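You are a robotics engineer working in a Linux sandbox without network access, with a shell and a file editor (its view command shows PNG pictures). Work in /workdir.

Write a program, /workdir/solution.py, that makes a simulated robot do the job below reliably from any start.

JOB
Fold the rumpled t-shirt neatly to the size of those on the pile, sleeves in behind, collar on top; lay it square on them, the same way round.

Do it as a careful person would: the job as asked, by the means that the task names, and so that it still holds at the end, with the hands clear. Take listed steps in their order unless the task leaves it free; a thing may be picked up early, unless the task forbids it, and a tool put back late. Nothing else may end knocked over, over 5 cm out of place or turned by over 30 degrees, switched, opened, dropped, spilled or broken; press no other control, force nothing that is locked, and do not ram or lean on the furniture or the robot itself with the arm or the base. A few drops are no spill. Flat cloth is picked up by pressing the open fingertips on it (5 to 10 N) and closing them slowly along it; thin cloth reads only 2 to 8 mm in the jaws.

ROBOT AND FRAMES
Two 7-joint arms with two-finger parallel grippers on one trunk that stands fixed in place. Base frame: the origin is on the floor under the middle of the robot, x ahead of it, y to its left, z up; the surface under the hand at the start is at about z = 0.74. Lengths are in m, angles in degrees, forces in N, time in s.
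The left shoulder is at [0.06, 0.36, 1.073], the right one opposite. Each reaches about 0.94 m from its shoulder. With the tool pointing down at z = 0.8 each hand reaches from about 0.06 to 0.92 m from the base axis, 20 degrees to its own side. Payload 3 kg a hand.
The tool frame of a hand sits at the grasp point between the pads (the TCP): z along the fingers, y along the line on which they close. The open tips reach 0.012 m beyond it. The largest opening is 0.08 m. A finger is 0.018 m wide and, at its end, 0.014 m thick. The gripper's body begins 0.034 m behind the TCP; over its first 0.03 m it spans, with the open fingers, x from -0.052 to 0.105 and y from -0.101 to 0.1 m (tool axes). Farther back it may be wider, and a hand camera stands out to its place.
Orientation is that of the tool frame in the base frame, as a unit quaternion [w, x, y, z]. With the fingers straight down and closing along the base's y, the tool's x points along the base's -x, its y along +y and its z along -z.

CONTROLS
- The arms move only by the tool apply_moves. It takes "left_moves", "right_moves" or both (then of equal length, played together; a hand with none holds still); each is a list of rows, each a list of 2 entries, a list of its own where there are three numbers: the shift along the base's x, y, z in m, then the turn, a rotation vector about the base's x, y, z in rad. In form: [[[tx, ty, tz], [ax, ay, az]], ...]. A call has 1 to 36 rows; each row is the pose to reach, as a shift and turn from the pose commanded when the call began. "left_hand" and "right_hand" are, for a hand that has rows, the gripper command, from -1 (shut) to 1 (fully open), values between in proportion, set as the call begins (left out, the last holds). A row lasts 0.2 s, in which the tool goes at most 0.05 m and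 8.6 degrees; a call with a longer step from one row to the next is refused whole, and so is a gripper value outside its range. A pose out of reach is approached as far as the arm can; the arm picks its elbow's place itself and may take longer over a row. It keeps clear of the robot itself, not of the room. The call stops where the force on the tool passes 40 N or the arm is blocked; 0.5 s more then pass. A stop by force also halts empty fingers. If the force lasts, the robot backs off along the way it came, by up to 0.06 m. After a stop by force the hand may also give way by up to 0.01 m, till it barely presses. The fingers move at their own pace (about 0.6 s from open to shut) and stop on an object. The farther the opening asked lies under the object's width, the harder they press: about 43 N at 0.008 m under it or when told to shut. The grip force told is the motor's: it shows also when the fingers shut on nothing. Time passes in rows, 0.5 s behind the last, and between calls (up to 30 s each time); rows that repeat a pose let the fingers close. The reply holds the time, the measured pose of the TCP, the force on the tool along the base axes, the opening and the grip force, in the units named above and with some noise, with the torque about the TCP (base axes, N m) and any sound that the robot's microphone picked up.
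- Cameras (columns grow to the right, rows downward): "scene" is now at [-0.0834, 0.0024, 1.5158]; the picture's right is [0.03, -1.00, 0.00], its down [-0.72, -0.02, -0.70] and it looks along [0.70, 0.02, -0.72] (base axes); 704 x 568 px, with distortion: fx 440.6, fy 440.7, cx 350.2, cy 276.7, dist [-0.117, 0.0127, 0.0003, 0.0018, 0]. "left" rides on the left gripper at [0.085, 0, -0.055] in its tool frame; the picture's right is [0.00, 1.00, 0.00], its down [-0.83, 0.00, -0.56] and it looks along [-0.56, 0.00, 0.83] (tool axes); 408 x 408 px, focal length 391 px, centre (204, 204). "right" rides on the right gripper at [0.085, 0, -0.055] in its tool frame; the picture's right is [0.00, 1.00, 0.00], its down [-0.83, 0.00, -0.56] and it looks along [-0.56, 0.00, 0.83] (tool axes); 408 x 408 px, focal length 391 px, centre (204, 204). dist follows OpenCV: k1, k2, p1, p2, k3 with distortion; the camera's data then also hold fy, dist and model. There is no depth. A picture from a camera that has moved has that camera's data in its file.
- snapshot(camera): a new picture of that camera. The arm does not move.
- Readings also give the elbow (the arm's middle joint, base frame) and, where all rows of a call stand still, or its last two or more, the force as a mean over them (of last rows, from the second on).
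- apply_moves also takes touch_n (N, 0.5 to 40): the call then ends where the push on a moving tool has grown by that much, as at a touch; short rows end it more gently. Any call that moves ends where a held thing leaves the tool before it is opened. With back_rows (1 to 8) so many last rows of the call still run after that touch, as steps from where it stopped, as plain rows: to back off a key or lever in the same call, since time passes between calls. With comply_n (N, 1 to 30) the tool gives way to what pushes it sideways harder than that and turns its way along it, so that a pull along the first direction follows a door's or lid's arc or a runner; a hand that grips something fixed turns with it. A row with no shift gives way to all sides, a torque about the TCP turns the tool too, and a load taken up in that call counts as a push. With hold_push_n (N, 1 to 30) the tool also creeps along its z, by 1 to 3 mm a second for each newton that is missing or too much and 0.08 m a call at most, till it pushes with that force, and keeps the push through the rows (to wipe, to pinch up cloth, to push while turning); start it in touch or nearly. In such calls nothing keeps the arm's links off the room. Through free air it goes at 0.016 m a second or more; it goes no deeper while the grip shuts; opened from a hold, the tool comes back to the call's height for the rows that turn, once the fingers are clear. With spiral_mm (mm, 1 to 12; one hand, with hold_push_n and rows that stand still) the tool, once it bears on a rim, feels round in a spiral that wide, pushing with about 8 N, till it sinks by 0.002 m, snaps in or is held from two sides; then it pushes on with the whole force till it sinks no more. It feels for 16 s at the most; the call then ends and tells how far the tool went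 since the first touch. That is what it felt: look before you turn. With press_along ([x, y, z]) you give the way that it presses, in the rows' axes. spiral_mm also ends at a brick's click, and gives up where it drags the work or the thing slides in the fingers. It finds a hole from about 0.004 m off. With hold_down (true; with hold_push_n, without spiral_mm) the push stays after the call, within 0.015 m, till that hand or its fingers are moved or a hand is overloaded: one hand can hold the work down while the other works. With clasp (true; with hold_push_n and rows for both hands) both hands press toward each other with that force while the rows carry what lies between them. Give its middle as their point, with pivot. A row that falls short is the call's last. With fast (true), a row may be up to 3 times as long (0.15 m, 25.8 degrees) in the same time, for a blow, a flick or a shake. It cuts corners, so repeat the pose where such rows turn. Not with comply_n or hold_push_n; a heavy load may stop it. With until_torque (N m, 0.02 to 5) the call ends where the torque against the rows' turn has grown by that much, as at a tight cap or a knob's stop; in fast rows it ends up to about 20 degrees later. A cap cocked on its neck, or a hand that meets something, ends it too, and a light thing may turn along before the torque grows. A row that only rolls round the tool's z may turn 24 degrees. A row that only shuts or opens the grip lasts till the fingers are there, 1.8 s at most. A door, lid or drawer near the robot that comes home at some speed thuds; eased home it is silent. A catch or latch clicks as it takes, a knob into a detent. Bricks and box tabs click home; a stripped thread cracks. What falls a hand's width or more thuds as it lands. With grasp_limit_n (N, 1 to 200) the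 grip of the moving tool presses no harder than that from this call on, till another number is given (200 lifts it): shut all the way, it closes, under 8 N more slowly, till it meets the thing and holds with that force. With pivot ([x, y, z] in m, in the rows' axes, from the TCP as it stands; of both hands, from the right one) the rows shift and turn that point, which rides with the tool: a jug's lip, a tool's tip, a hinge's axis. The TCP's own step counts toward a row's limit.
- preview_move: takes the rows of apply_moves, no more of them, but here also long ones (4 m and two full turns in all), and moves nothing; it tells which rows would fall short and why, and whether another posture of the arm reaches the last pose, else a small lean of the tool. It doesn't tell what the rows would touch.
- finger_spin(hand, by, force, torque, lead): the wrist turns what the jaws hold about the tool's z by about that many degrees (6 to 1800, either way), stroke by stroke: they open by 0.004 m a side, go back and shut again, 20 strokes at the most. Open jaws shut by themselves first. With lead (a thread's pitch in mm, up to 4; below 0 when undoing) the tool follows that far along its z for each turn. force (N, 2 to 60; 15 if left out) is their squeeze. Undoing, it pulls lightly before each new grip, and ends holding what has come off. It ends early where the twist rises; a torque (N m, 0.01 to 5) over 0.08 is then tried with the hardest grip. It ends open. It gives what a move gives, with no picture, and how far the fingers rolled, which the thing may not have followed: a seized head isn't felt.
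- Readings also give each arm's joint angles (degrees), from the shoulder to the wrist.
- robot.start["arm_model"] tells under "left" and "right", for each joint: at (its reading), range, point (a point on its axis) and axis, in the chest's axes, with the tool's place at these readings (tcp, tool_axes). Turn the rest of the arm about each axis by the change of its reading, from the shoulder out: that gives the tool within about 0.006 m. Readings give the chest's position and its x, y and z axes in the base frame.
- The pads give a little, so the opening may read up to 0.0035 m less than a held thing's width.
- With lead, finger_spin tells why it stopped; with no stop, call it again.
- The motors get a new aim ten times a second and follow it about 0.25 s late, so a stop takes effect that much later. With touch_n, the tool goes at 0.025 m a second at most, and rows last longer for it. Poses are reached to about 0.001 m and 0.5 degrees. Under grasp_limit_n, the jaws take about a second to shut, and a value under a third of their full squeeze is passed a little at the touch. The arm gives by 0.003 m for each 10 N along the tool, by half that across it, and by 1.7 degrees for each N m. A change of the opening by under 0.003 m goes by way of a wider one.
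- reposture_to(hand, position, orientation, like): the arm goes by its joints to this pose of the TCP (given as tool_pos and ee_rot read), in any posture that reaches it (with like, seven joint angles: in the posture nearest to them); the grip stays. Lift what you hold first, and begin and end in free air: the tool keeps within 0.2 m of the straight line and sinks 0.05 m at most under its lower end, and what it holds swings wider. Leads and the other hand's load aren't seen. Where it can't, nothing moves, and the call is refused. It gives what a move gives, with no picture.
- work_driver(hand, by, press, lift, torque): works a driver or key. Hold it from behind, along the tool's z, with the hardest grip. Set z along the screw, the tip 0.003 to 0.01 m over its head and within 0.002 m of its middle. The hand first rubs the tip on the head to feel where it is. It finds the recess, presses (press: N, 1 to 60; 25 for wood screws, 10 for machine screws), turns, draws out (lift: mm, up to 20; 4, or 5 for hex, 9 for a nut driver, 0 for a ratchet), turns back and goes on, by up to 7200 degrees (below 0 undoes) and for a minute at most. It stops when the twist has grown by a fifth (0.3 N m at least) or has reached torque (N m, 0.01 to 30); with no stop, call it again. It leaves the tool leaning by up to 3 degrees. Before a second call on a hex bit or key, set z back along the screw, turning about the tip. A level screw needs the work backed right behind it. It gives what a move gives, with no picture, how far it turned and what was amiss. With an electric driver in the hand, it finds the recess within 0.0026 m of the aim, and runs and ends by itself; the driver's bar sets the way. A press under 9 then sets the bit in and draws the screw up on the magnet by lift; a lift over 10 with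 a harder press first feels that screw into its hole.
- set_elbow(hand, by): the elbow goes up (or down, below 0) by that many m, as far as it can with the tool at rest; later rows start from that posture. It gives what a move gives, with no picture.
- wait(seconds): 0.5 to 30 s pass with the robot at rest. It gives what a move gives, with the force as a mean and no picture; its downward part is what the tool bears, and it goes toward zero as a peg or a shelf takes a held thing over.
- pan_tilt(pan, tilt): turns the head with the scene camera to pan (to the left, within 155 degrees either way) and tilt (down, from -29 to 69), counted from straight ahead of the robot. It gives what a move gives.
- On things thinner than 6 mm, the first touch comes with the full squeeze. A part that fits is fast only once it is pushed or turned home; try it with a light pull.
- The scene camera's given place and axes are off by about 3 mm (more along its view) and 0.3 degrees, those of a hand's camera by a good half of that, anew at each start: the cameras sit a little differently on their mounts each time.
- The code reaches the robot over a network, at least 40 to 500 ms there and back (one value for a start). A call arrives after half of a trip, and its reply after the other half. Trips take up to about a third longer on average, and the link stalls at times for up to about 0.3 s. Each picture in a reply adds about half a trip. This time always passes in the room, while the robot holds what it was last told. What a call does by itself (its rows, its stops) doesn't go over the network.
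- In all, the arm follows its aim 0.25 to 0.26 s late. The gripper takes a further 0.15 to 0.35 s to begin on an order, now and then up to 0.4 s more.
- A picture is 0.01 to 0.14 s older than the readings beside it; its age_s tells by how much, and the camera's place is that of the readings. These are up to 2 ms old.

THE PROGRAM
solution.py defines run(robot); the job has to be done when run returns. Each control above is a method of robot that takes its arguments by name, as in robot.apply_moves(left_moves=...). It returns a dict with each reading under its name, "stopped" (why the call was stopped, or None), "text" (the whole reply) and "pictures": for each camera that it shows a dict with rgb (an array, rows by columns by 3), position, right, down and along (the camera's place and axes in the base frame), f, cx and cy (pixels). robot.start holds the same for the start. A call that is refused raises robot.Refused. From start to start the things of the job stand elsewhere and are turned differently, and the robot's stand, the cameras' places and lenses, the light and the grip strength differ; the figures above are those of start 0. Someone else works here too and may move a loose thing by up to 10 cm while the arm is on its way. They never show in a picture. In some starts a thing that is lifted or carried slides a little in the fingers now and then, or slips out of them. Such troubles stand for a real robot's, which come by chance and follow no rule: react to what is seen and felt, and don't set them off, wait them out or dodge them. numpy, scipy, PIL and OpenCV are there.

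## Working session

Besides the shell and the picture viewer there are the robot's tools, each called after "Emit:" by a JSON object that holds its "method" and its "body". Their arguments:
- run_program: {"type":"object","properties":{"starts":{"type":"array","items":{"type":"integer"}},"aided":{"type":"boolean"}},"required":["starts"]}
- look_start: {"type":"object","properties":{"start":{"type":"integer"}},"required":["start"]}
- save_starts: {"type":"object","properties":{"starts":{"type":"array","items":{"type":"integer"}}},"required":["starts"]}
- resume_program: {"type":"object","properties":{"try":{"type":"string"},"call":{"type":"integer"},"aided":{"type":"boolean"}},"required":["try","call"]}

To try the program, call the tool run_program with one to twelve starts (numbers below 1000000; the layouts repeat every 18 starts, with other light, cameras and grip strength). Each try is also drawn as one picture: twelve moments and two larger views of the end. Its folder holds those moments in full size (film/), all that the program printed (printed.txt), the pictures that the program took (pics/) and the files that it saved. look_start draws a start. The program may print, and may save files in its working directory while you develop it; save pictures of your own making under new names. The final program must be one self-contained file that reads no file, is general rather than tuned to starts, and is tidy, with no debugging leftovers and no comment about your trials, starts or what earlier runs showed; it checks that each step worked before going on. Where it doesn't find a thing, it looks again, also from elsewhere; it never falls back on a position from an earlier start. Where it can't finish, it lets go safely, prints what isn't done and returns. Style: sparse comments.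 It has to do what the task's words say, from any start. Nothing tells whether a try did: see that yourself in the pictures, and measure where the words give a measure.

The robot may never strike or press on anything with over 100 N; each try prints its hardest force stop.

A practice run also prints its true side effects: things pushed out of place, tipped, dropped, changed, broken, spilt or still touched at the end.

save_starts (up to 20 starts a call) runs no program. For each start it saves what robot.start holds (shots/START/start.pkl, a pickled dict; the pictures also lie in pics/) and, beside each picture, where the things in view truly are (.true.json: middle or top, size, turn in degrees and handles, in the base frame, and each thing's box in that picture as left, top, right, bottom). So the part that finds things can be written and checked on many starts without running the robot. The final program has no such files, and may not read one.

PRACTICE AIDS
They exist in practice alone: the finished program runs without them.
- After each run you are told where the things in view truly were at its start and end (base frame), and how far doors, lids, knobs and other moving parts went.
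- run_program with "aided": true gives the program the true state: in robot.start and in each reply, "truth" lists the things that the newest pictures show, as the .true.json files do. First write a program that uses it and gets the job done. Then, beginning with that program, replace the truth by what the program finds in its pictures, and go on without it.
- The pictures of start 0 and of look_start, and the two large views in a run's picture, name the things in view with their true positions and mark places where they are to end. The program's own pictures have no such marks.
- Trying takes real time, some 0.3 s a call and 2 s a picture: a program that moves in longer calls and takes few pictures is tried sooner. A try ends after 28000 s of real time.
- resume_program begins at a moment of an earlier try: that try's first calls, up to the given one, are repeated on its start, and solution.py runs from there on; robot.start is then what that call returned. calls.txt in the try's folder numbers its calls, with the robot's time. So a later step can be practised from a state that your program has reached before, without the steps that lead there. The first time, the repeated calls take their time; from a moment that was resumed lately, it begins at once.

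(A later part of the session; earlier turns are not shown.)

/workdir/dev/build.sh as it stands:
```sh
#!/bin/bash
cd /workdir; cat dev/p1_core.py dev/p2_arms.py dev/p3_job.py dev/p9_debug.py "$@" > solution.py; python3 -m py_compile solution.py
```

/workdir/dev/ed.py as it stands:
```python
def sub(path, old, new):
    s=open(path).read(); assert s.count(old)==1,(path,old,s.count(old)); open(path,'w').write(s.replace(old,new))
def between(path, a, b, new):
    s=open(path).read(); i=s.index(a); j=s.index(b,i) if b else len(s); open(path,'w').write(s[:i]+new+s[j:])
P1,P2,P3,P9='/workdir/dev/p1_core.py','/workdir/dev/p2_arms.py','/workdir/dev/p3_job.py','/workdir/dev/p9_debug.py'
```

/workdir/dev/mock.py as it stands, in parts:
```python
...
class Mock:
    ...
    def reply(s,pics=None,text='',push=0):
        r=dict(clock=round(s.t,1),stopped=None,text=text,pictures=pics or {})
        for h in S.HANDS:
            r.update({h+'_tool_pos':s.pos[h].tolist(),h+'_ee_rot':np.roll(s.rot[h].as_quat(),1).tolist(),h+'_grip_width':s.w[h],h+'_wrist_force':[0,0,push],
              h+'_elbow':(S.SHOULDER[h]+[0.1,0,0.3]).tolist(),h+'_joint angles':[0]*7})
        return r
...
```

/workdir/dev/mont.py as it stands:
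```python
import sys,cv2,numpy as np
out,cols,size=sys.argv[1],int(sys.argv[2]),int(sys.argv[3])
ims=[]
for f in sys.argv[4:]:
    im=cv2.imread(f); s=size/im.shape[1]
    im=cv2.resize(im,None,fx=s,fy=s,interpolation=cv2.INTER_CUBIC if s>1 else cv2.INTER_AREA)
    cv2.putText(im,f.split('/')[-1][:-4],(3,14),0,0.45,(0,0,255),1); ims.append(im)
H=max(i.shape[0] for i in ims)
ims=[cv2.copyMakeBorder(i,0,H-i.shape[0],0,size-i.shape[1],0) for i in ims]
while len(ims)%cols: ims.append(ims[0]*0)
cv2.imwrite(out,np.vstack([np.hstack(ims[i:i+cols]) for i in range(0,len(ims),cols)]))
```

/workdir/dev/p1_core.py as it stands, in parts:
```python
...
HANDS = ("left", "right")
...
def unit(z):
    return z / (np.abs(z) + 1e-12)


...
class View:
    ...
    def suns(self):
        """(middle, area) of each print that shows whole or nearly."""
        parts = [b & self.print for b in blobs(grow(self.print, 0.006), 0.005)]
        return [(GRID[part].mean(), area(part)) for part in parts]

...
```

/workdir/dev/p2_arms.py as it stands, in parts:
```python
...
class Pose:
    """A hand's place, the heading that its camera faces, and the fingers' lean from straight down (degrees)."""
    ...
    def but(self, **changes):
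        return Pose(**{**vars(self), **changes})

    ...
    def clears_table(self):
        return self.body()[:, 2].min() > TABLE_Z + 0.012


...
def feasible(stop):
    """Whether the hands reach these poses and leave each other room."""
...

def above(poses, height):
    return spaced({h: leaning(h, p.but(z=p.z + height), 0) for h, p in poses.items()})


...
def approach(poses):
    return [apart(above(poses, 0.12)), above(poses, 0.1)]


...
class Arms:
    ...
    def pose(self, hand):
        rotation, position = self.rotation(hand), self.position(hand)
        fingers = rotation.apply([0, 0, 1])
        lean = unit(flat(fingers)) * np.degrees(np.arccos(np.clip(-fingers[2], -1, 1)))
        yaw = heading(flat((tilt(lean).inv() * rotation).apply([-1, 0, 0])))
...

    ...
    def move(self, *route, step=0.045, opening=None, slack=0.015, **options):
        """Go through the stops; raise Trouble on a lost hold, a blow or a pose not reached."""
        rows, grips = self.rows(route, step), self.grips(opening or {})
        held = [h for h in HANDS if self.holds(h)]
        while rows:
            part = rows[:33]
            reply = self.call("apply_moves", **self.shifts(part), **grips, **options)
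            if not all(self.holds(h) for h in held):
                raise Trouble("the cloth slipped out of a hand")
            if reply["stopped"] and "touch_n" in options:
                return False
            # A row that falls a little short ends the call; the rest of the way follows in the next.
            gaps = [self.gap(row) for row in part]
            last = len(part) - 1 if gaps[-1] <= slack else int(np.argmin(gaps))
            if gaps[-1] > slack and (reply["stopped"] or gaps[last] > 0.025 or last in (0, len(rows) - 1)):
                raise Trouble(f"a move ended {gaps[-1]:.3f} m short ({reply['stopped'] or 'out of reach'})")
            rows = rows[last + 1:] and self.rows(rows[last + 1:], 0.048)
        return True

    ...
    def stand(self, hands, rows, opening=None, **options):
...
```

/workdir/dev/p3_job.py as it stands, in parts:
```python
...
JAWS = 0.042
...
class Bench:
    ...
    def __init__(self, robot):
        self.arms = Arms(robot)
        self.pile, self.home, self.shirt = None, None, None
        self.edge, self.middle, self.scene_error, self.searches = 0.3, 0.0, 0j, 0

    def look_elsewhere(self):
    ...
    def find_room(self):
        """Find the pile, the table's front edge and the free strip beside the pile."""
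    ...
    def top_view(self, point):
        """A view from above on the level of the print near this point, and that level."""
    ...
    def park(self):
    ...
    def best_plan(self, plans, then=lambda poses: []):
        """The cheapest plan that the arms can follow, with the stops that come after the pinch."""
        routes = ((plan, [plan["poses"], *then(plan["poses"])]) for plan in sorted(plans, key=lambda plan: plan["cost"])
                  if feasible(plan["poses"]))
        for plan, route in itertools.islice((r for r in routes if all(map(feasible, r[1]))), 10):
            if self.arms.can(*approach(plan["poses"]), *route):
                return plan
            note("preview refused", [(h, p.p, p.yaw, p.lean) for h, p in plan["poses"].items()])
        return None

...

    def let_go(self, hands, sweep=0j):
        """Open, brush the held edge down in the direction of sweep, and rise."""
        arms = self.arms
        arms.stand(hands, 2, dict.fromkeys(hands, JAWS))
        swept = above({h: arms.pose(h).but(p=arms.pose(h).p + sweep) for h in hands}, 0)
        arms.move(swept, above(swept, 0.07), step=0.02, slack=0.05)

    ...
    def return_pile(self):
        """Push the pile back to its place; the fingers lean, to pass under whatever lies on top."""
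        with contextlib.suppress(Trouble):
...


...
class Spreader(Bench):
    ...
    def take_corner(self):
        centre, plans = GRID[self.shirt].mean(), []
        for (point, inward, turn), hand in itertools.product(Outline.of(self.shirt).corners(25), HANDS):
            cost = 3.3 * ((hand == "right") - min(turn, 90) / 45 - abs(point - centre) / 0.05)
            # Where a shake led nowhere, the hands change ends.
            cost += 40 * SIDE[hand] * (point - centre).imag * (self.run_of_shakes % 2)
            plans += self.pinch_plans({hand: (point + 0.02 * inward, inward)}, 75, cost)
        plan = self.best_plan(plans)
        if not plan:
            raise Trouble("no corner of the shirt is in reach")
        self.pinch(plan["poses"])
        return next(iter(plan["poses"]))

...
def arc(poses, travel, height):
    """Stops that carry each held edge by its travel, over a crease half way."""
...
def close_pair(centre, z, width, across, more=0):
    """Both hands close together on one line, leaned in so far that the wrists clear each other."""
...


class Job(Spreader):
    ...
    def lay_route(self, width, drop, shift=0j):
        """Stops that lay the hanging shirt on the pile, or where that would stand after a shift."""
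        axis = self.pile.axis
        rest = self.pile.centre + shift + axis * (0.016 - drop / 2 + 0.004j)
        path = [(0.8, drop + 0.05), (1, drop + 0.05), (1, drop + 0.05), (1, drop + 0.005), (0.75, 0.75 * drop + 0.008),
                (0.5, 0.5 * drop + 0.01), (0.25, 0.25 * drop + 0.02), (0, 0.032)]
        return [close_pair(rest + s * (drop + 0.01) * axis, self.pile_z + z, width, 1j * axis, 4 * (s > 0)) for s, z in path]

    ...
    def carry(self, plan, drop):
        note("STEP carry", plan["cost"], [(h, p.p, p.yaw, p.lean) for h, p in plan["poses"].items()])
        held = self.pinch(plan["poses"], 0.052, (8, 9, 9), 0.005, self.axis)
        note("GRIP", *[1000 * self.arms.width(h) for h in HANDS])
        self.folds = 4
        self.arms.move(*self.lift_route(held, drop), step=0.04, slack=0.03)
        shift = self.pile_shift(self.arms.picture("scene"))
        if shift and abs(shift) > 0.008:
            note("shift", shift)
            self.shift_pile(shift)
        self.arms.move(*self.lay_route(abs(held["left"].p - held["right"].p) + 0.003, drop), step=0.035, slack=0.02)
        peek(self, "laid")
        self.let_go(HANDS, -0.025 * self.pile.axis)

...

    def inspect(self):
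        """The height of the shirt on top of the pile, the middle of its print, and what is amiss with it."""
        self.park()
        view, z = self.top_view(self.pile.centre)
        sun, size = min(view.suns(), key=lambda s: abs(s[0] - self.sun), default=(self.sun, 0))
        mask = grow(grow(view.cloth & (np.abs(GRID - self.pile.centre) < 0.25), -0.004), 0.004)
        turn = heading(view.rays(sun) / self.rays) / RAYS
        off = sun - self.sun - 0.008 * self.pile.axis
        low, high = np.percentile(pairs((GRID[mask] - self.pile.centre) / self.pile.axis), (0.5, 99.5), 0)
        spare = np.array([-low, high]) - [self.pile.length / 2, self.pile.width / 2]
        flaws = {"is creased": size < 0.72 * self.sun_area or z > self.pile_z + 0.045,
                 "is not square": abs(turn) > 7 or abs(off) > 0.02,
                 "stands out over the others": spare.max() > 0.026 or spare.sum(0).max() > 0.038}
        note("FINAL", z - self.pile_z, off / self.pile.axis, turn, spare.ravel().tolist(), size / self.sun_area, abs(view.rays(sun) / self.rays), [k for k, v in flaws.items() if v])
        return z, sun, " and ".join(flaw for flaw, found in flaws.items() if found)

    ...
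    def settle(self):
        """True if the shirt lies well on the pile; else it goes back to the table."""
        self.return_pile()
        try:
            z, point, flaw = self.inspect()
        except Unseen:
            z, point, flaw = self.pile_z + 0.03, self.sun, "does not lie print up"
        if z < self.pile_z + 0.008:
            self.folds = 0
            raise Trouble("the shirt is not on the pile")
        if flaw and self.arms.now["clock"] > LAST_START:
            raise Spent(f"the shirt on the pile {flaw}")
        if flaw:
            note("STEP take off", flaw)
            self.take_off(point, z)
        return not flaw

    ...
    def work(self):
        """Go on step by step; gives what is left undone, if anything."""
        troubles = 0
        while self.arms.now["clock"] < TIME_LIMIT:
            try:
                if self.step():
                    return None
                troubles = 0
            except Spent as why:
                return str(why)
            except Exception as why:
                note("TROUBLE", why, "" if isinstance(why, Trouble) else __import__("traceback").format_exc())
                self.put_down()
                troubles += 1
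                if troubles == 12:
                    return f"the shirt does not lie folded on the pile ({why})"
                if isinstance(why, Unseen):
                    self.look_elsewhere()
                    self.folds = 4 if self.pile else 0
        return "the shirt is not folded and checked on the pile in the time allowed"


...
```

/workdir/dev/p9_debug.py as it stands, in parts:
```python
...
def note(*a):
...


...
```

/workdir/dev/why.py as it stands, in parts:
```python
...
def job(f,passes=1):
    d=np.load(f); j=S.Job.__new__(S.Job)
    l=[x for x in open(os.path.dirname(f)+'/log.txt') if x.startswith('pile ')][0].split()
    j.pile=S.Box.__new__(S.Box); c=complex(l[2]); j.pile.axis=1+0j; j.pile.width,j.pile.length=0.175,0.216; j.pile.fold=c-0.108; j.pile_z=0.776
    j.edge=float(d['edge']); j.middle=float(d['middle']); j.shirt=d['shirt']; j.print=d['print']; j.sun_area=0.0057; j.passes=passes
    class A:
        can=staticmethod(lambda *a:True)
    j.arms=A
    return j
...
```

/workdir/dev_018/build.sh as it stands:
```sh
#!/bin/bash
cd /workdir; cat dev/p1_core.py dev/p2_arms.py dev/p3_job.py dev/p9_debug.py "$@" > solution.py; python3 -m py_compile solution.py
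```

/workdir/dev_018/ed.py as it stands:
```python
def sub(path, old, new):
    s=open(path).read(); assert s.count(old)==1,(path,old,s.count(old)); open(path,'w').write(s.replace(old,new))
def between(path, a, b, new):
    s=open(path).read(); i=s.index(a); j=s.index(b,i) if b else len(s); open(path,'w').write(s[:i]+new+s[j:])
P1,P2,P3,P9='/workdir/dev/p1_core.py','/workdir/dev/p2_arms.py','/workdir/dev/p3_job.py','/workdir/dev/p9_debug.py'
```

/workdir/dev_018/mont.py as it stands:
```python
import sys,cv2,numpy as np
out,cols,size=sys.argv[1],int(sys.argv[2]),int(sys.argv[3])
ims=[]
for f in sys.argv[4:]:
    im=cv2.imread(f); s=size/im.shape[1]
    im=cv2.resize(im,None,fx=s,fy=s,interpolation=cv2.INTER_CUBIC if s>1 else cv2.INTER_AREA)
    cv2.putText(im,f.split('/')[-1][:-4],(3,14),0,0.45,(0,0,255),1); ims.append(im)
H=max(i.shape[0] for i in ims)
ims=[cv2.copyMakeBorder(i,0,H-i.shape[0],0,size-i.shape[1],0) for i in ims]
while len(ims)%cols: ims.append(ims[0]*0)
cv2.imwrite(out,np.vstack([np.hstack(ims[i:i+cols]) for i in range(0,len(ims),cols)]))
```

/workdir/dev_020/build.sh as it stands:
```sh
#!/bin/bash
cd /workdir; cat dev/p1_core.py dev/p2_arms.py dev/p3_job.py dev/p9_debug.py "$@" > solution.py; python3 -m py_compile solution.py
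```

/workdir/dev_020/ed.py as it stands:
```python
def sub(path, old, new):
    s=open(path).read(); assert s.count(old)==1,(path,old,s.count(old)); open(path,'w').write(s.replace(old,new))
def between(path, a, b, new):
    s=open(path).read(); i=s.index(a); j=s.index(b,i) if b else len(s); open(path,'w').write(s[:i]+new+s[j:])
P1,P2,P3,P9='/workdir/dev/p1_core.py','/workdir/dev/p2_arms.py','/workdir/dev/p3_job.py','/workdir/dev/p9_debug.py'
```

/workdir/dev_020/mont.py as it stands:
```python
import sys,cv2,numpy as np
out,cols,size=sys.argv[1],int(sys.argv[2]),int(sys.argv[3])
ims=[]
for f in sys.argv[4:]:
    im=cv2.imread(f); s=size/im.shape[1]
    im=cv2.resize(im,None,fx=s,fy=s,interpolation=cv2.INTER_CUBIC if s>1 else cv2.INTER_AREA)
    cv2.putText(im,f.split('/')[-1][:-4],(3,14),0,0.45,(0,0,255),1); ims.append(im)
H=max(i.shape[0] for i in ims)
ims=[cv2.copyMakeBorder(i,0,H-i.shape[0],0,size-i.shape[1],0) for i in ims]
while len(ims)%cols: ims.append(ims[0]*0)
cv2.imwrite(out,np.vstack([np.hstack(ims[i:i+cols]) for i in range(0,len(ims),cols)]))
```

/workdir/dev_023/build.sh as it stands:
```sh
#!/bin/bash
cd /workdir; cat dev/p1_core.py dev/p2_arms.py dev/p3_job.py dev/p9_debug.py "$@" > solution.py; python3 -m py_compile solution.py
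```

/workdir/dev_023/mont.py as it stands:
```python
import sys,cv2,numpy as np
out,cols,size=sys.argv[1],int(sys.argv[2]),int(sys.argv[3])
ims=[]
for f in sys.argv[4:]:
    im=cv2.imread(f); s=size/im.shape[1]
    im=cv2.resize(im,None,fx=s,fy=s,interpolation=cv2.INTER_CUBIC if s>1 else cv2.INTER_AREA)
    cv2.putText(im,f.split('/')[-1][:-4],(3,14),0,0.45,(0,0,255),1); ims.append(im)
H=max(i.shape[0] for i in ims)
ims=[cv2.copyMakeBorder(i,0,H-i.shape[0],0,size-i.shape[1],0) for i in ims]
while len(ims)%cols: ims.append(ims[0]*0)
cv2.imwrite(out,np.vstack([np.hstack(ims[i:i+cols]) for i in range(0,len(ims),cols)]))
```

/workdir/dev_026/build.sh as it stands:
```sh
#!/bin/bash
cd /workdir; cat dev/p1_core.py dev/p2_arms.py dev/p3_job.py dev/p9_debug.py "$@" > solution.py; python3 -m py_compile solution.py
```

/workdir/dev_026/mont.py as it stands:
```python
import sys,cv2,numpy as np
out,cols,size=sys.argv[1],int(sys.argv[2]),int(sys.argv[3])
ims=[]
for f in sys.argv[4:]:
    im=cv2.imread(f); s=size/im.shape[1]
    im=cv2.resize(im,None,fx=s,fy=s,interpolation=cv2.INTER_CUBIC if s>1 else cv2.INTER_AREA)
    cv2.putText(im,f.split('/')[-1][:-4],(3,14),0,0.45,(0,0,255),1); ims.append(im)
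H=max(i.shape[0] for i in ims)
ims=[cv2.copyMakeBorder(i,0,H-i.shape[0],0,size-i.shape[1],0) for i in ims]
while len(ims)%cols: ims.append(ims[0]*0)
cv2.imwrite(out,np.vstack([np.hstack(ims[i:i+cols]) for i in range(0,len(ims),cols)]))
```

View /tmp/m.png

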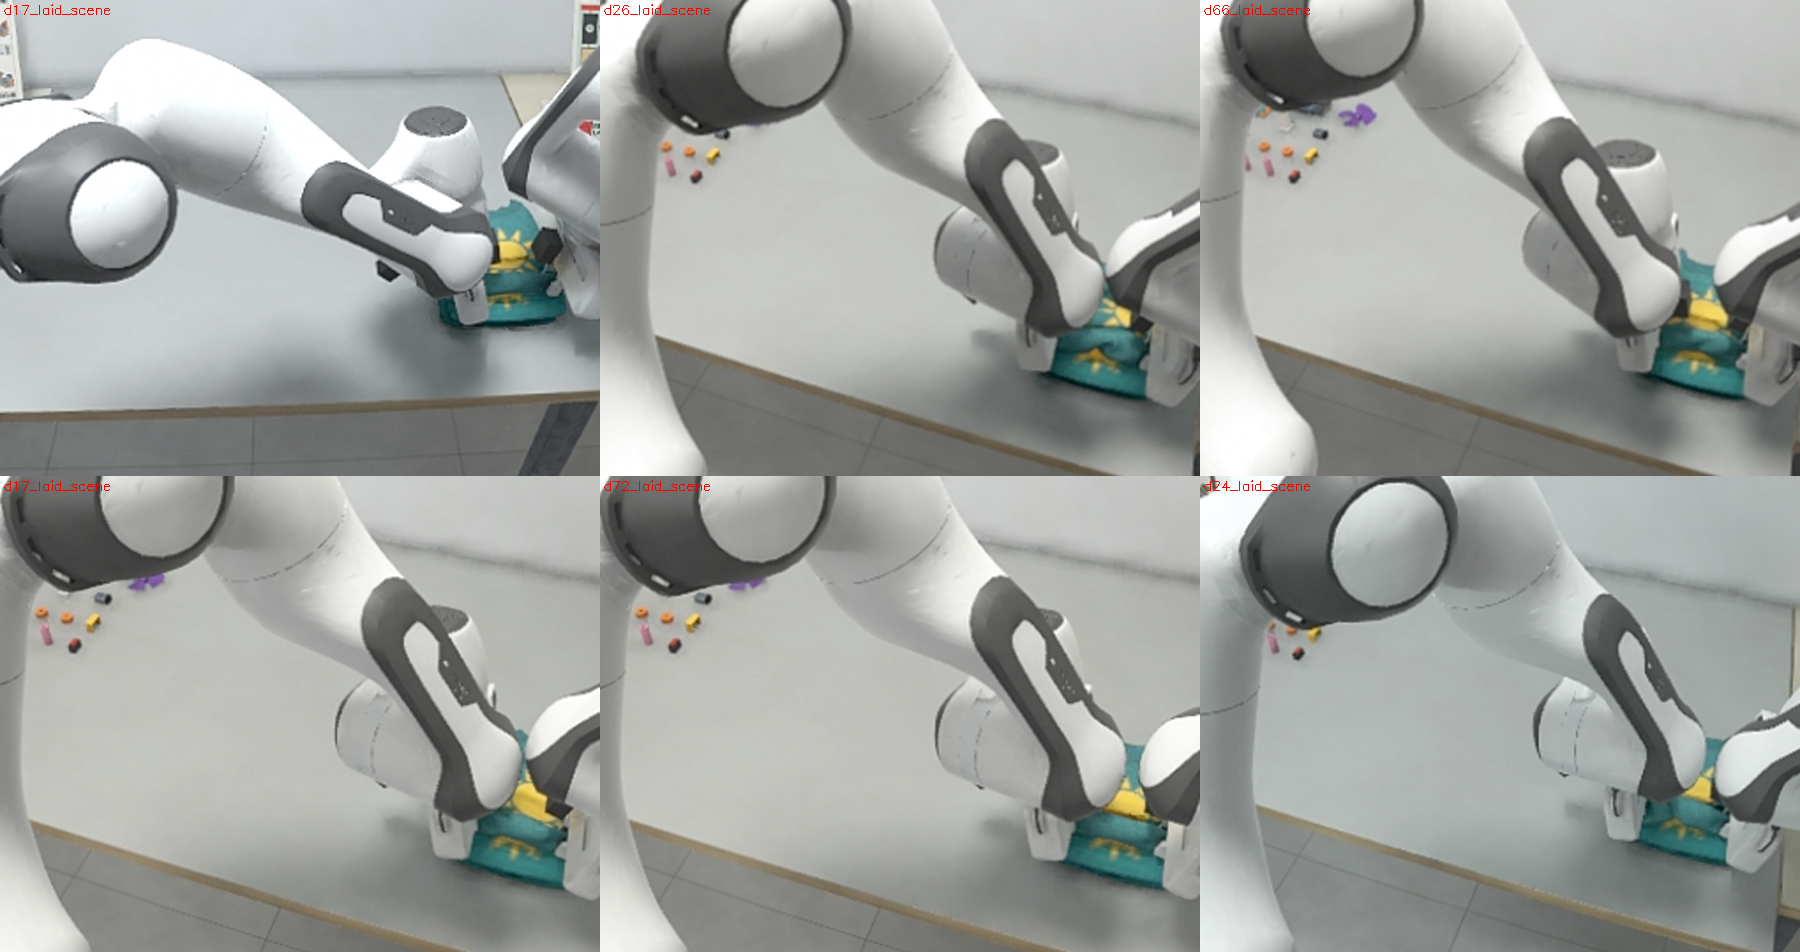

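```bash
cd /workdir; cp -r dev dev_027; cat > /tmp/e.py <<'EOF'
import sys; sys.path.insert(0,'/workdir/dev')
from ed import *
sub(P2,'''def above(poses, height):''','''def splayed(stop):
    """The stop with the wrists leaned a little farther apart, where they can be."""
    centre = np.mean([pose.p for pose in stop.values()])
    trials = {h: pose.but(lean=pose.lean + 4 * unit(centre - pose.p)) for h, pose in stop.items()}
    return {h: trial if trial.clears_table() and feasible({h: trial}) else stop[h] for h, trial in trials.items()}


def above(poses, height):''')
sub(P2,'''            rows = rows[last + 1:] and self.rows(rows[last + 1:], 0.048)
''','''            rest = [splayed(row) if "other arm" in reply["text"] else row for row in rows[last + 1:]]
            rows = rest and self.rows(rest, 0.048)
''')
sub(P3,'''    def let_go(self, hands, sweep=0j):''','''    def let_go(self, hands, sweep=0j, opening=JAWS):''')
sub(P3,'''        arms.stand(hands, 2, dict.fromkeys(hands, JAWS))
        swept''','''        arms.stand(hands, 2, dict.fromkeys(hands, opening))
        swept''')
sub(P3,"self.let_go(HANDS, -0.025 * self.pile.axis)","self.let_go(HANDS, -0.035 * self.pile.axis, 0.028)")
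sub(P3,"(0.016 - drop / 2 + 0.004j)","(0.028 - drop / 2 + 0.002j)")
sub(P3,'''        path = [(0.8, drop + 0.05), (1, drop + 0.05), (1, drop + 0.05), (1, drop + 0.005), (0.75, 0.75 * drop + 0.008),
                (0.5, 0.5 * drop + 0.01), (0.25, 0.25 * drop + 0.02), (0, 0.032)]
        return [close_pair(rest + s * (drop + 0.01) * axis,''','''        path = [(0.8, drop + 0.05), (1, drop + 0.05), (1, drop + 0.05), (1, drop + 0.005), (0.75, 0.75 * drop + 0.01),
                (0.5, 0.5 * drop + 0.015), (0.25, 0.25 * drop + 0.027), (0, 0.042)]
        return [close_pair(rest + s * (drop + 0.002) * axis,''')
sub(P3,"(point + 0.02 * inward, inward)}, 75, cost)","(point + 0.02 * inward, inward)}, 75, cost)[:3]")
sub(P3,"if all(map(feasible, r[1]))), 10):","if all(map(feasible, r[1]))), 10 + 10 * self.troubles):")
sub(P3,'''        self.edge, self.middle, self.scene_error, self.searches = 0.3, 0.0, 0j, 0
''','''        self.edge, self.middle, self.scene_error = 0.3, 0.0, 0j
        self.searches, self.troubles = 0, 0
''')
sub(P3,'''        troubles = 0
        while''','''        while''')
sub(P3,'''                troubles = 0
''','''                self.troubles = 0
''')
sub(P3,'''                troubles += 1
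                if troubles == 12:''','''                self.troubles += 1
                if self.troubles == 12:''')
between(P3,'    def inspect(self):','        sun, size = min(view.suns()','''    def inspect(self, play):
        """The height of the shirt on top of the pile, the middle of its print, and what is amiss with it."""
        self.park()
        try:
            view, z = self.top_view(self.pile.centre)
        except Unseen:
            return self.pile_z + 0.03, self.sun, "does not lie print up"
''')
sub(P3,"abs(turn) > 7 or","abs(turn) > play or")
between(P3,'''        self.return_pile()
        try:
            z, point, flaw = self.inspect()''','''        if z < self.pile_z + 0.008:
            self.folds = 0''','''        z, point, flaw = self.inspect(7)
        if self.home and not flaw:
            self.return_pile()
            # The whole pile turns a little as it slides.
            z, point, flaw = self.inspect(14)
''')
EOF
python3 /tmp/e.py; cat > dev/x7.py <<'EOF'


def run(robot):
    job = Job(robot)
    job.find_room()
    for (a, b, la, lb) in ((0.425 + 0.091j, 0.574 + 0.1j, 7, -14), (0.43 + 0.09j, 0.572 + 0.09j, 7, -14)):
        job.park()
        poses = {"left": Pose(a, 0.82, 1, la), "right": Pose(b, 0.82, 181, lb)}
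        try:
            job.arms.move(*approach(poses), poses, slack=0.03)
            note("ARC")
            job.arms.move(*arc(poses, lambda p: -0.382j, 0.12), step=0.03, slack=0.025)
            note("OK", [job.arms.pose(h).lean for h in HANDS])
        except Trouble as why:
            note("TROUBLE", why)
    job.park()
EOF
dev/build.sh dev/x7.py; sed -i 's/j.passes=passes/j.passes=passes; j.troubles=0/' dev/why.py
```

```text
(no output)
```

Emit:
{"method": "run_program", "body": {"starts": [155]}}

```text
start 155: the program ran to its end; ended at 42 s after 20 calls; force stops 0; side effects: none; picture: runs/028_start155/film.png
truly, at the start (base frame, m): teal t-shirt middle [0.64, -0.182, 0.762]; folded teal t-shirt middle [0.615, -0.479, 0.771], turned -89.0 degrees; folded teal t-shirt middle [0.625, -0.475, 0.75], turned -91.0 degrees; power resistor block middle [0.565, -0.691, 0.762], turned -90.0 degrees; capacitor block middle [0.63, -0.691, 0.766], turned -90.0 degrees; switch block middle [0.725, 0.255, 0.749], turned -90.0 degrees; diode block middle [0.565, -0.743, 0.76], turned -90.0 degrees; diode block middle [0.695, -0.691, 0.76], turned 90.0 degrees; toggle block middle [0.63, -0.743, 0.765], turned 90.0 degrees; saddle clip middle [0.785, 0.255, 0.749], turned -90.0 degrees; dimmer block middle [0.695, -0.743, 0.764], turned -90.0 degrees
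truly, at the end (base frame, m): teal t-shirt middle [0.64, -0.182, 0.762]; folded teal t-shirt middle [0.615, -0.479, 0.771], turned -89.0 degrees; folded teal t-shirt middle [0.625, -0.475, 0.75], turned -91.0 degrees; switch block middle [0.725, 0.255, 0.749], turned -90.0 degrees; saddle clip middle [0.785, 0.255, 0.749], turned -90.0 degrees
```

```bash
cd /workdir; d=$(ls -d runs/*_start155 | tail -1); echo $d; sed -n '/ARC/,$p' $d/log.txt | grep -v posture | cut -c1-330 | sed 's/w=[0-9.]* F=\[[^]]*\]//g'; dev/build.sh
```

```text
runs/028_start155
ARC
[13] apply t=17.8 real=2  ['left hand out of reach, approached as far as the arm can: row 3 (row 3: the arm would meet the other arm; short by 0.015 m and 0.0 degrees)'] l:[0.426, 0.075, 0.884]  e=[0.15, 0.3, 1.38] r:[0.575, 0.072, 0.894]  e=[0.3, -0.23, 1.26]
[14] apply t=22.0 real=2   l:[0.424, -0.29, 0.833]  e=[0.24, 0.12, 1.21] r:[0.576, -0.283, 0.834]  e=[0.27, -0.36, 1.32]
OK [(10.907+0.077j),(-17.716-0.374j)]
[15] apply t=25.8 real=3   l:[0.632, 0.151, 1.141]  e=[0.19, 0.34, 1.37] r:[0.632, -0.366, 1.139]  e=[0.15, -0.36, 1.39]
[16] apply t=30.3 real=2   l:[0.43, 0.09, 0.819]  e=[0.23, 0.34, 1.35] r:[0.573, 0.09, 0.822]  e=[0.32, -0.22, 1.22]
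ARC
[17] apply t=32.6 real=3  ['left hand out of reach, approached as far as the arm can: row 9 (row 9: the arm would meet the other arm; short by 0.012 m and 0.0 degrees)'] l:[0.431, -0.055, 0.942]  e=[0.2, 0.3, 1.36] r:[0.572, -0.069, 0.946]  e=[0.25, -0.3, 1.33]
[18] apply t=35.6 real=2   l:[0.428, -0.291, 0.834]  e=[0.27, 0.14, 1.19] r:[0.57, -0.29, 0.83]  e=[0.27, -0.36, 1.32]
OK [(14.949-0.194j),(-18.059+0.12j)]
[19] apply t=39.4 real=2   l:[0.633, 0.149, 1.139]  e=[0.24, 0.42, 1.34] r:[0.632, -0.367, 1.141]  e=[0.16, -0.36, 1.39]
[20] repos t=42.5 real=1   l:[0.634, 0.15, 1.139]  e=[0.18, 0.31, 1.37] r:[0.632, -0.367, 1.141]  e=[0.16, -0.36, 1.39]
```

```bash
cd /workdir; printf '\n\nTIME_LIMIT, LAST_START = 460, 0\n' > dev/x8.py; dev/build.sh dev/x8.py
```

```text
(no output)
```

Emit:
{"method": "run_program", "body": {"starts": [156,159,160,163,164,168,169,170,171,173,251,269]}}

```text
start 156: the program ran to its end; ended at 299 s after 172 calls; force stops 0; side effects: none; picture: runs/029_start156/film.png
truly, at the start (base frame, m): teal t-shirt middle [0.535, -0.031, 0.762]; folded teal t-shirt middle [0.565, -0.329, 0.771], turned -89.0 degrees; folded teal t-shirt middle [0.575, -0.325, 0.75], turned -91.0 degrees; switch block middle [0.675, 0.405, 0.749], turned -90.0 degrees; saddle clip middle [0.735, 0.405, 0.749], turned -90.0 degrees; power resistor block middle [0.515, -0.541, 0.762], turned -90.0 degrees; capacitor block middle [0.58, -0.541, 0.766], turned -90.0 degrees; buggy motor middle [0.805, 0.432, 0.747], turned -180.0 degrees
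truly, at the end (base frame, m): teal t-shirt middle [0.554, -0.33, 0.796]; folded teal t-shirt middle [0.565, -0.329, 0.771], turned -89.0 degrees; folded teal t-shirt middle [0.575, -0.325, 0.75], turned -91.0 degrees; switch block middle [0.675, 0.405, 0.749], turned -90.0 degrees; saddle clip middle [0.735, 0.405, 0.749], turned -90.0 degrees
The shirt lies folded on the pile.

start 159: the simulator could not run this start; take another

start 160: the simulator could not run this start; take another

start 163: the simulator could not run this start; take another

start 164: the simulator could not run this start; take another

start 168: the program ran to its end; ended at 248 s after 151 calls; force stops 0; side effects: none; picture: runs/029_start168/film.png
truly, at the start (base frame, m): teal t-shirt middle [0.531, -0.027, 0.762]; folded teal t-shirt middle [0.465, -0.33, 0.771], turned -89.0 degrees; folded teal t-shirt middle [0.475, -0.325, 0.75], turned -91.0 degrees; diode block middle [0.545, -0.541, 0.76], turned 90.0 degrees; capacitor block middle [0.48, -0.541, 0.766], turned -90.0 degrees; yellow lamp block middle [0.61, -0.541, 0.763], turned -90.0 degrees; power resistor block middle [0.675, -0.541, 0.762], turned -90.0 degrees; power resistor block middle [0.415, -0.541, 0.762], turned -90.0 degrees; dimmer block middle [0.545, -0.593, 0.764], turned -90.0 degrees; buzzer block middle [0.61, -0.593, 0.762], turned -90.0 degrees; toggle block middle [0.48, -0.593, 0.765], turned 90.0 degrees; bulb block middle [0.675, -0.593, 0.766], turned 90.0 degrees; diode block middle [0.415, -0.593, 0.76], turned -90.0 degrees; switch block middle [0.575, 0.405, 0.749], turned -90.0 degrees; saddle clip middle [0.635, 0.405, 0.749], turned -90.0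 degrees; buggy motor middle [0.705, 0.432, 0.747], turned -180.0 degrees
truly, at the end (base frame, m): teal t-shirt middle [0.461, -0.322, 0.797]; folded teal t-shirt middle [0.465, -0.329, 0.771], turned -89.0 degrees; folded teal t-shirt middle [0.475, -0.325, 0.75], turned -91.0 degrees; switch block middle [0.575, 0.405, 0.749], turned -90.0 degrees; saddle clip middle [0.635, 0.405, 0.749], turned -90.0 degrees
The shirt lies folded on the pile.

start 169: the simulator could not run this start; take another

start 170: the program ran to its end; ended at 318 s after 172 calls; force stops 1, the hardest at 40 N; side effects: none; picture: runs/029_start170/film.png
truly, at the start (base frame, m): teal t-shirt middle [0.59, -0.116, 0.762]; folded teal t-shirt middle [0.515, -0.429, 0.771], turned -89.0 degrees; folded teal t-shirt middle [0.525, -0.425, 0.75], turned -91.0 degrees; capacitor block middle [0.53, -0.641, 0.766], turned -90.0 degrees; power resistor block middle [0.465, -0.641, 0.762], turned -90.0 degrees; diode block middle [0.595, -0.641, 0.76], turned 90.0 degrees; yellow lamp block middle [0.66, -0.641, 0.763], turned -90.0 degrees; diode block middle [0.465, -0.693, 0.76], turned -90.0 degrees; switch block middle [0.625, 0.305, 0.749], turned -90.0 degrees; toggle block middle [0.53, -0.693, 0.765], turned 90.0 degrees; saddle clip middle [0.685, 0.305, 0.749], turned -90.0 degrees; dimmer block middle [0.595, -0.693, 0.764], turned -90.0 degrees; power resistor block middle [0.725, -0.641, 0.762], turned -90.0 degrees; buzzer block middle [0.66, -0.693, 0.762], turned -90.0 degrees; buggy motor middle [0.755, 0.332, 0.747], turned -180.0 degrees
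truly, at the end (base frame, m): teal t-shirt middle [0.504, -0.427, 0.796]; folded teal t-shirt middle [0.515, -0.429, 0.771], turned -89.0 degrees; folded teal t-shirt middle [0.525, -0.425, 0.75], turned -91.0 degrees; switch block middle [0.625, 0.305, 0.749], turned -90.0 degrees; saddle clip middle [0.685, 0.305, 0.749], turned -90.0 degrees
The shirt lies folded on the pile.

start 171: the simulator could not run this start; take another

start 173: the program ran to its end; ended at 396 s after 204 calls; force stops 0; side effects: none; picture: runs/029_start173/film.png
truly, at the start (base frame, m): teal t-shirt middle [0.64, -0.182, 0.762]; folded teal t-shirt middle [0.615, -0.479, 0.771], turned -89.0 degrees; folded teal t-shirt middle [0.625, -0.475, 0.75], turned -91.0 degrees; power resistor block middle [0.565, -0.691, 0.762], turned -90.0 degrees; capacitor block middle [0.63, -0.691, 0.766], turned -90.0 degrees; diode block middle [0.695, -0.691, 0.76], turned 90.0 degrees; diode block middle [0.565, -0.743, 0.76], turned -90.0 degrees; switch block middle [0.725, 0.255, 0.749], turned -90.0 degrees; toggle block middle [0.63, -0.743, 0.765], turned 90.0 degrees
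truly, at the end (base frame, m): teal t-shirt middle [0.607, -0.475, 0.797]; folded teal t-shirt middle [0.616, -0.479, 0.771], turned -90.0 degrees; folded teal t-shirt middle [0.625, -0.482, 0.75], turned -91.0 degrees; switch block middle [0.725, 0.255, 0.749], turned -90.0 degrees; saddle clip middle [0.785, 0.255, 0.749], turned -90.0 degrees
Not done: the shirt on the pile is not square.

start 251: the simulator could not run this start; take another

start 269: the simulator could not run this start; take another
```

```bash
cd /workdir; dev/build.sh; cat > dev/rep.sh <<'EOF'
#!/bin/bash
cd /workdir; files=""
for d in runs/$1_start*; do s=${d##*start}; echo "== $s" $(grep -E '^STEP' $d/log.txt | awk '{printf "%s ", $2}'); grep -E '^(FINAL|TROUBLE|REPINCH|pushed|GRIP|STEP take)' $d/log.txt | cut -c1-200 | uniq -c
x=$(ls $d/d*_top_*.png | sort -V | tail -1); n=/tmp/${s}_$(basename $x | cut -d_ -f1).png; cp $x $n; files="$files $n"; done
python3 dev/mont.py /tmp/m.png 4 408 $files
EOF
chmod +x dev/rep.sh; dev/rep.sh 029
```

```text
== 156 ends edge edge crease turn turn swivel carry
      1 GRIP 8.5 7.8
      1 FINAL 0.031 (0.005+0.004j) 3.563 [-0.001,0.001,-0.008,-0.001] 0.869 1.024 []
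== 159 ends ends edge edge crease turn turn swivel carry
      1 REPINCH [left] [0.762] [0.0]
      1 GRIP 8.8 7.5
== 160 ends edge edge crease edge edge edge crease turn turn swivel carry
      1 GRIP 9.3 8.0
== 163 ends edge edge crease edge edge edge crease turn turn swivel carry
      1 GRIP 8.0 8.1
== 164 ends ends ends ends edge ends ends
      1 REPINCH [left] [0.762] [0.1]
      1 TROUBLE the trailing tip is out of reach 
      1 TROUBLE the cloth slipped out of a hand 
== 168 ends edge crease turn turn swivel carry
      1 GRIP 7.1 7.8
      1 FINAL 0.04 (0.012+0j) 1.634 [-0.011,-0.005,-0.002,0.009] 0.843 1.033 []
== 169 ends edge ends edge edge crease turn turn swivel carry
      1 GRIP 8.6 9.0
      1 FINAL 0.033 (-0.005+0.008j) -1.178 [0.001,-0.005,-0.011,0.004] 0.842 1.069 []
== 170 ends edge edge crease turn turn swivel carry
      1 GRIP 6.6 7.3
      1 FINAL 0.036 (0.004+0j) -5.238 [-0.004,-0.002,-0.008,0.002] 0.842 1.044 []
== 171 ends edge crease turn turn ends ends edge crease turn turn swivel
      1 TROUBLE the trailing tip is out of reach 
== 173 ends edge edge crease turn turn swivel bring carry
      1 pushed (-0.004+0.17j) 0.169
      1 GRIP 9.2 7.3
      1 FINAL 0.034 (0.006+0.006j) 9.057 [-0.004,-0.006,-0.004,0.009] 0.878 1.039 [is not square]
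      1 pushed (0.006-0.17j) 0.171
== 251 ends edge ends edge edge edge edge edge edge
== 269 ends ends edge edge edge edge edge crease turn turn
```

View /tmp/m.png

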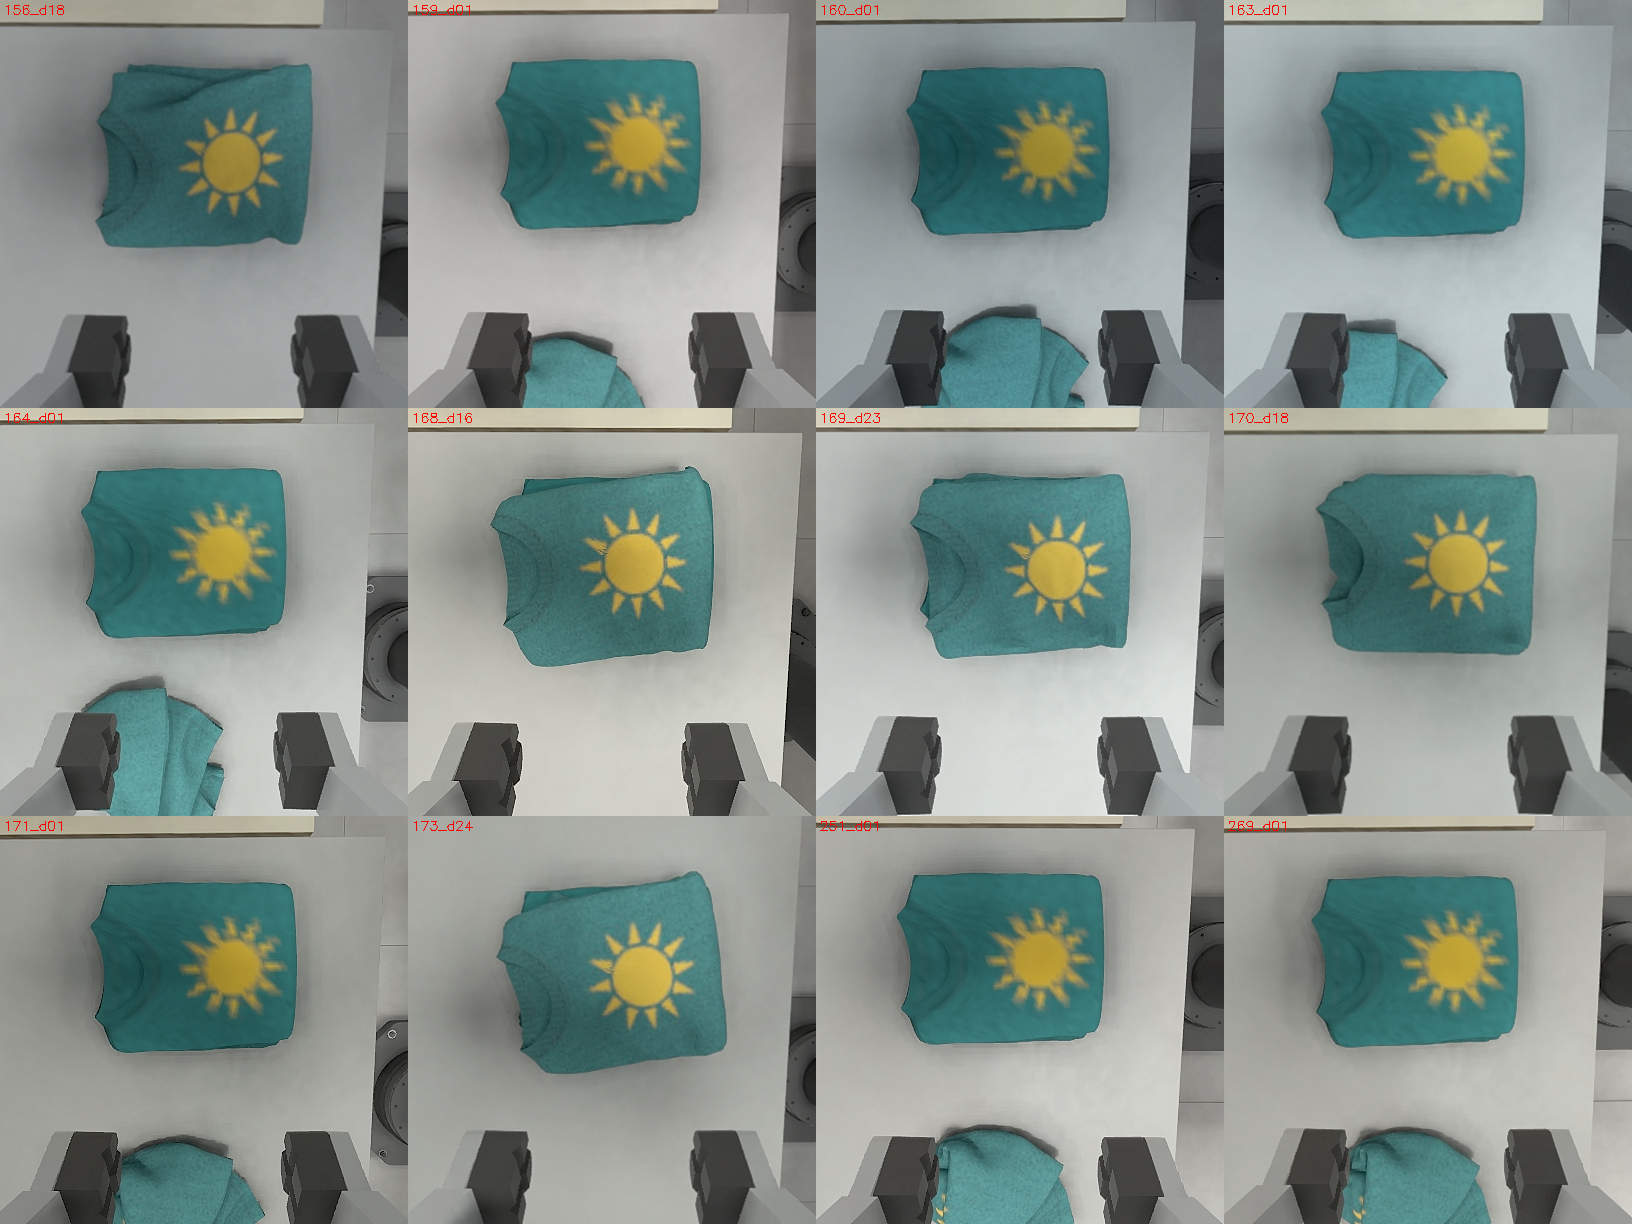

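```bash
cd /workdir; ls -l --time-style=full-iso runs/029_start*/log.txt | awk '{print $7,$9}' | sort | cut -c1-8,19-; for s in 159 160 163 164 169 171 251 269; do echo $s $(grep -E '^\[' runs/029_start$s/log.txt | tail -1 | cut -c1-60) "|" $(tail -2 runs/029_start$s/printed.txt 2>/dev/null| cut -c1-200); done; df -h /workdir | tail -1; free -m | head -2; grep -E '^(check|pile|STEP carry)' runs/029_start{160,163,171,173}/log.txt | cut -c10-220; files=""; for s in 160 163 171 173; do for x in $(ls runs/029_start$s/d*_fold*.png | sort -V | head -4); do n=/tmp/${s}_$(basename $x); cp $x $n; files="$files $n"; done; done; python3 dev/mont.py /tmp/m.png 4 400 $files
```

```text
12:56:35 runs/029_start168/log.txt
12:58:10 runs/029_start156/log.txt
13:01:43 runs/029_start170/log.txt
13:03:38 runs/029_start173/log.txt
13:07:50 runs/029_start169/log.txt
13:07:57 runs/029_start251/log.txt
13:08:10 runs/029_start163/log.txt
13:08:12 runs/029_start164/log.txt
13:08:20 runs/029_start171/log.txt
13:08:47 runs/029_start160/log.txt
13:08:52 runs/029_start269/log.txt
13:08:55 runs/029_start159/log.txt
159 [194] apply t=393.8 real=53 l:[0.521, 0.104, 1.008] w=8.8 |
160 [244] apply t=385.6 real=65 l:[0.498, -0.164, 0.819] w=8.5 |
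163 [240] apply t=413.2 real=26 l:[0.437, 0.067, 1.01] w=7.8 F |
164 [197] apply t=337.0 real=13 stopped in row 7 (right hand): t |
169 [217] apply t=348.6 real=1 l:[0.637, 0.351, 1.141] w=41.9 | The shirt lies folded on the pile.
171 [240] apply t=376.9 real=21 l:[0.579, -0.128, 0.763] w=79. |
251 [207] apply t=382.0 real=13 stopped in row 6 (left hand): th |
269 [216] apply t=398.6 real=8 l:[0.586, 0.599, 1.142] w=42.0 |
/dev/vda        252G  2.5G   79G   4% /
               total        used        free      shared  buff/cache   available
Mem:            3984         358        3522          13         333        3625
start160/log.txt:pile 0.776 (0.564-0.229j) 1.697 0.174 0.214 (0.522-0.229j) 0.005 (0.003+0.002j) 0.344 0.141 312.852 2.184
start160/log.txt:check 1 0.936 0.023 0.0 89.646 [0.245,0.247,0.251,0.331,0.299]
start160/log.txt:check 1 0.924 0.02 0.0 90.052 [0.255,0.255,0.257,0.331,0.291]
start160/log.txt:check 2 0.969 0.006 0.0 90.133 [0.183,0.181,0.179,0.175,0.179]
start160/log.txt:check 3 0.943 0.011 0.0 87.392 [0.0,0.0,0.0,0.181,0.182]
start160/log.txt:check 3 0.931 0.011 0.0 -178.946 [0.0,0.0,0.0,0.189,0.189]
start160/log.txt:STEP carry 0 [[left,(0.582+0.169j),-88.895,(0.254-13.159j)],[right,(0.585+0.033j),91.105,(-0.254+13.159j)]]
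start163/log.txt:pile 0.776 (0.514-0.328j) 1.046 0.175 0.214 (0.473-0.329j) 0.005 (0.007-0.005j) 0.3 0.041 312.952 1.875
start163/log.txt:check 1 0.926 0.023 0.0 90.265 [0.253,0.255,0.255,0.337,0.297]
start163/log.txt:check 1 0.938 0.014 0.0 89.931 [0.253,0.255,0.257,0.329,0.275]
start163/log.txt:check 2 0.965 0.005 0.0 89.868 [0.181,0.183,0.181,0.183,0.185]
start163/log.txt:check 3 0.943 0.007 0.0 89.662 [0.0,0.0,0.0,0.187,0.189]
start163/log.txt:check 3 0.931 0.008 0.0 179.976 [0.0,0.0,0.0,0.191,0.193]
start163/log.txt:STEP carry 0 [[left,(0.551+0.069j),-90.446,(-0.101-12.921j)],[right,(0.55-0.069j),89.554,(0.101+12.921j)]]
start171/log.txt:pile 0.772 (0.665-0.377j) 1.385 0.178 0.219 (0.623-0.378j) 0.006 (0.008-0.007j) 0.448 -0.005 328.768 2.325
start171/log.txt:check 1 0.921 0.016 0.0 -88.912 [0.257,0.255,0.261,0.355,0.293]
start171/log.txt:check 2 0.915 0.014 0.0 -89.39 [0.191,0.189,0.193,0.195,0.201]
start171/log.txt:check 3 0.88 0.023 0.0 -87.437 [0.0,0.0,0.0,0.201,0.211]
start171/log.txt:check 2 0.465 0.218 0.0 -87.276 [0.197,0.203,0.177,0.0,0.0]
start171/log.txt:check 1 0.933 0.016 0.0 -89.303 [0.255,0.253,0.257,0.343,0.289]
start171/log.txt:check 2 0.941 0.008 0.0 -89.785 [0.193,0.189,0.191,0.189,0.189]
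start171/log.txt:check 3 0.912 0.014 0.0 -91.732 [0.0,0.0,0.0,0.191,0.189]
start173/log.txt:pile 0.775 (0.616-0.478j) 1.218 0.175 0.217 (0.575-0.479j) 0.006 (-0.003-0.002j) 0.394 -0.108 312.469 2.042
start173/log.txt:check 1 0.935 0.019 0.0 -88.493 [0.254,0.253,0.255,0.333,0.288]
start173/log.txt:check 2 0.964 0.006 0.0 -88.733 [0.181,0.179,0.183,0.183,0.189]
start173/log.txt:check 3 0.936 0.01 0.0 -89.423 [0.0,0.0,0.0,0.185,0.191]
start173/log.txt:check 3 0.942 0.008 0.0 -178.102 [0.0,0.0,0.0,0.187,0.187]
start173/log.txt:pile 0.775 (0.61-0.308j) 4.702 0.175 0.216 (0.568-0.31j) 0.006 (-0.003-0.003j) 0.394 -0.108 327.127 4.455
start173/log.txt:check 3 0.943 0.008 0.0 -178.141 [0.0,0.0,0.0,0.187,0.187]
start173/log.txt:STEP carry 0 [[left,(0.628+0.081j),-88.154,(0.427-13.255j)],[right,(0.633-0.054j),91.846,(-0.427+13.255j)]]
```

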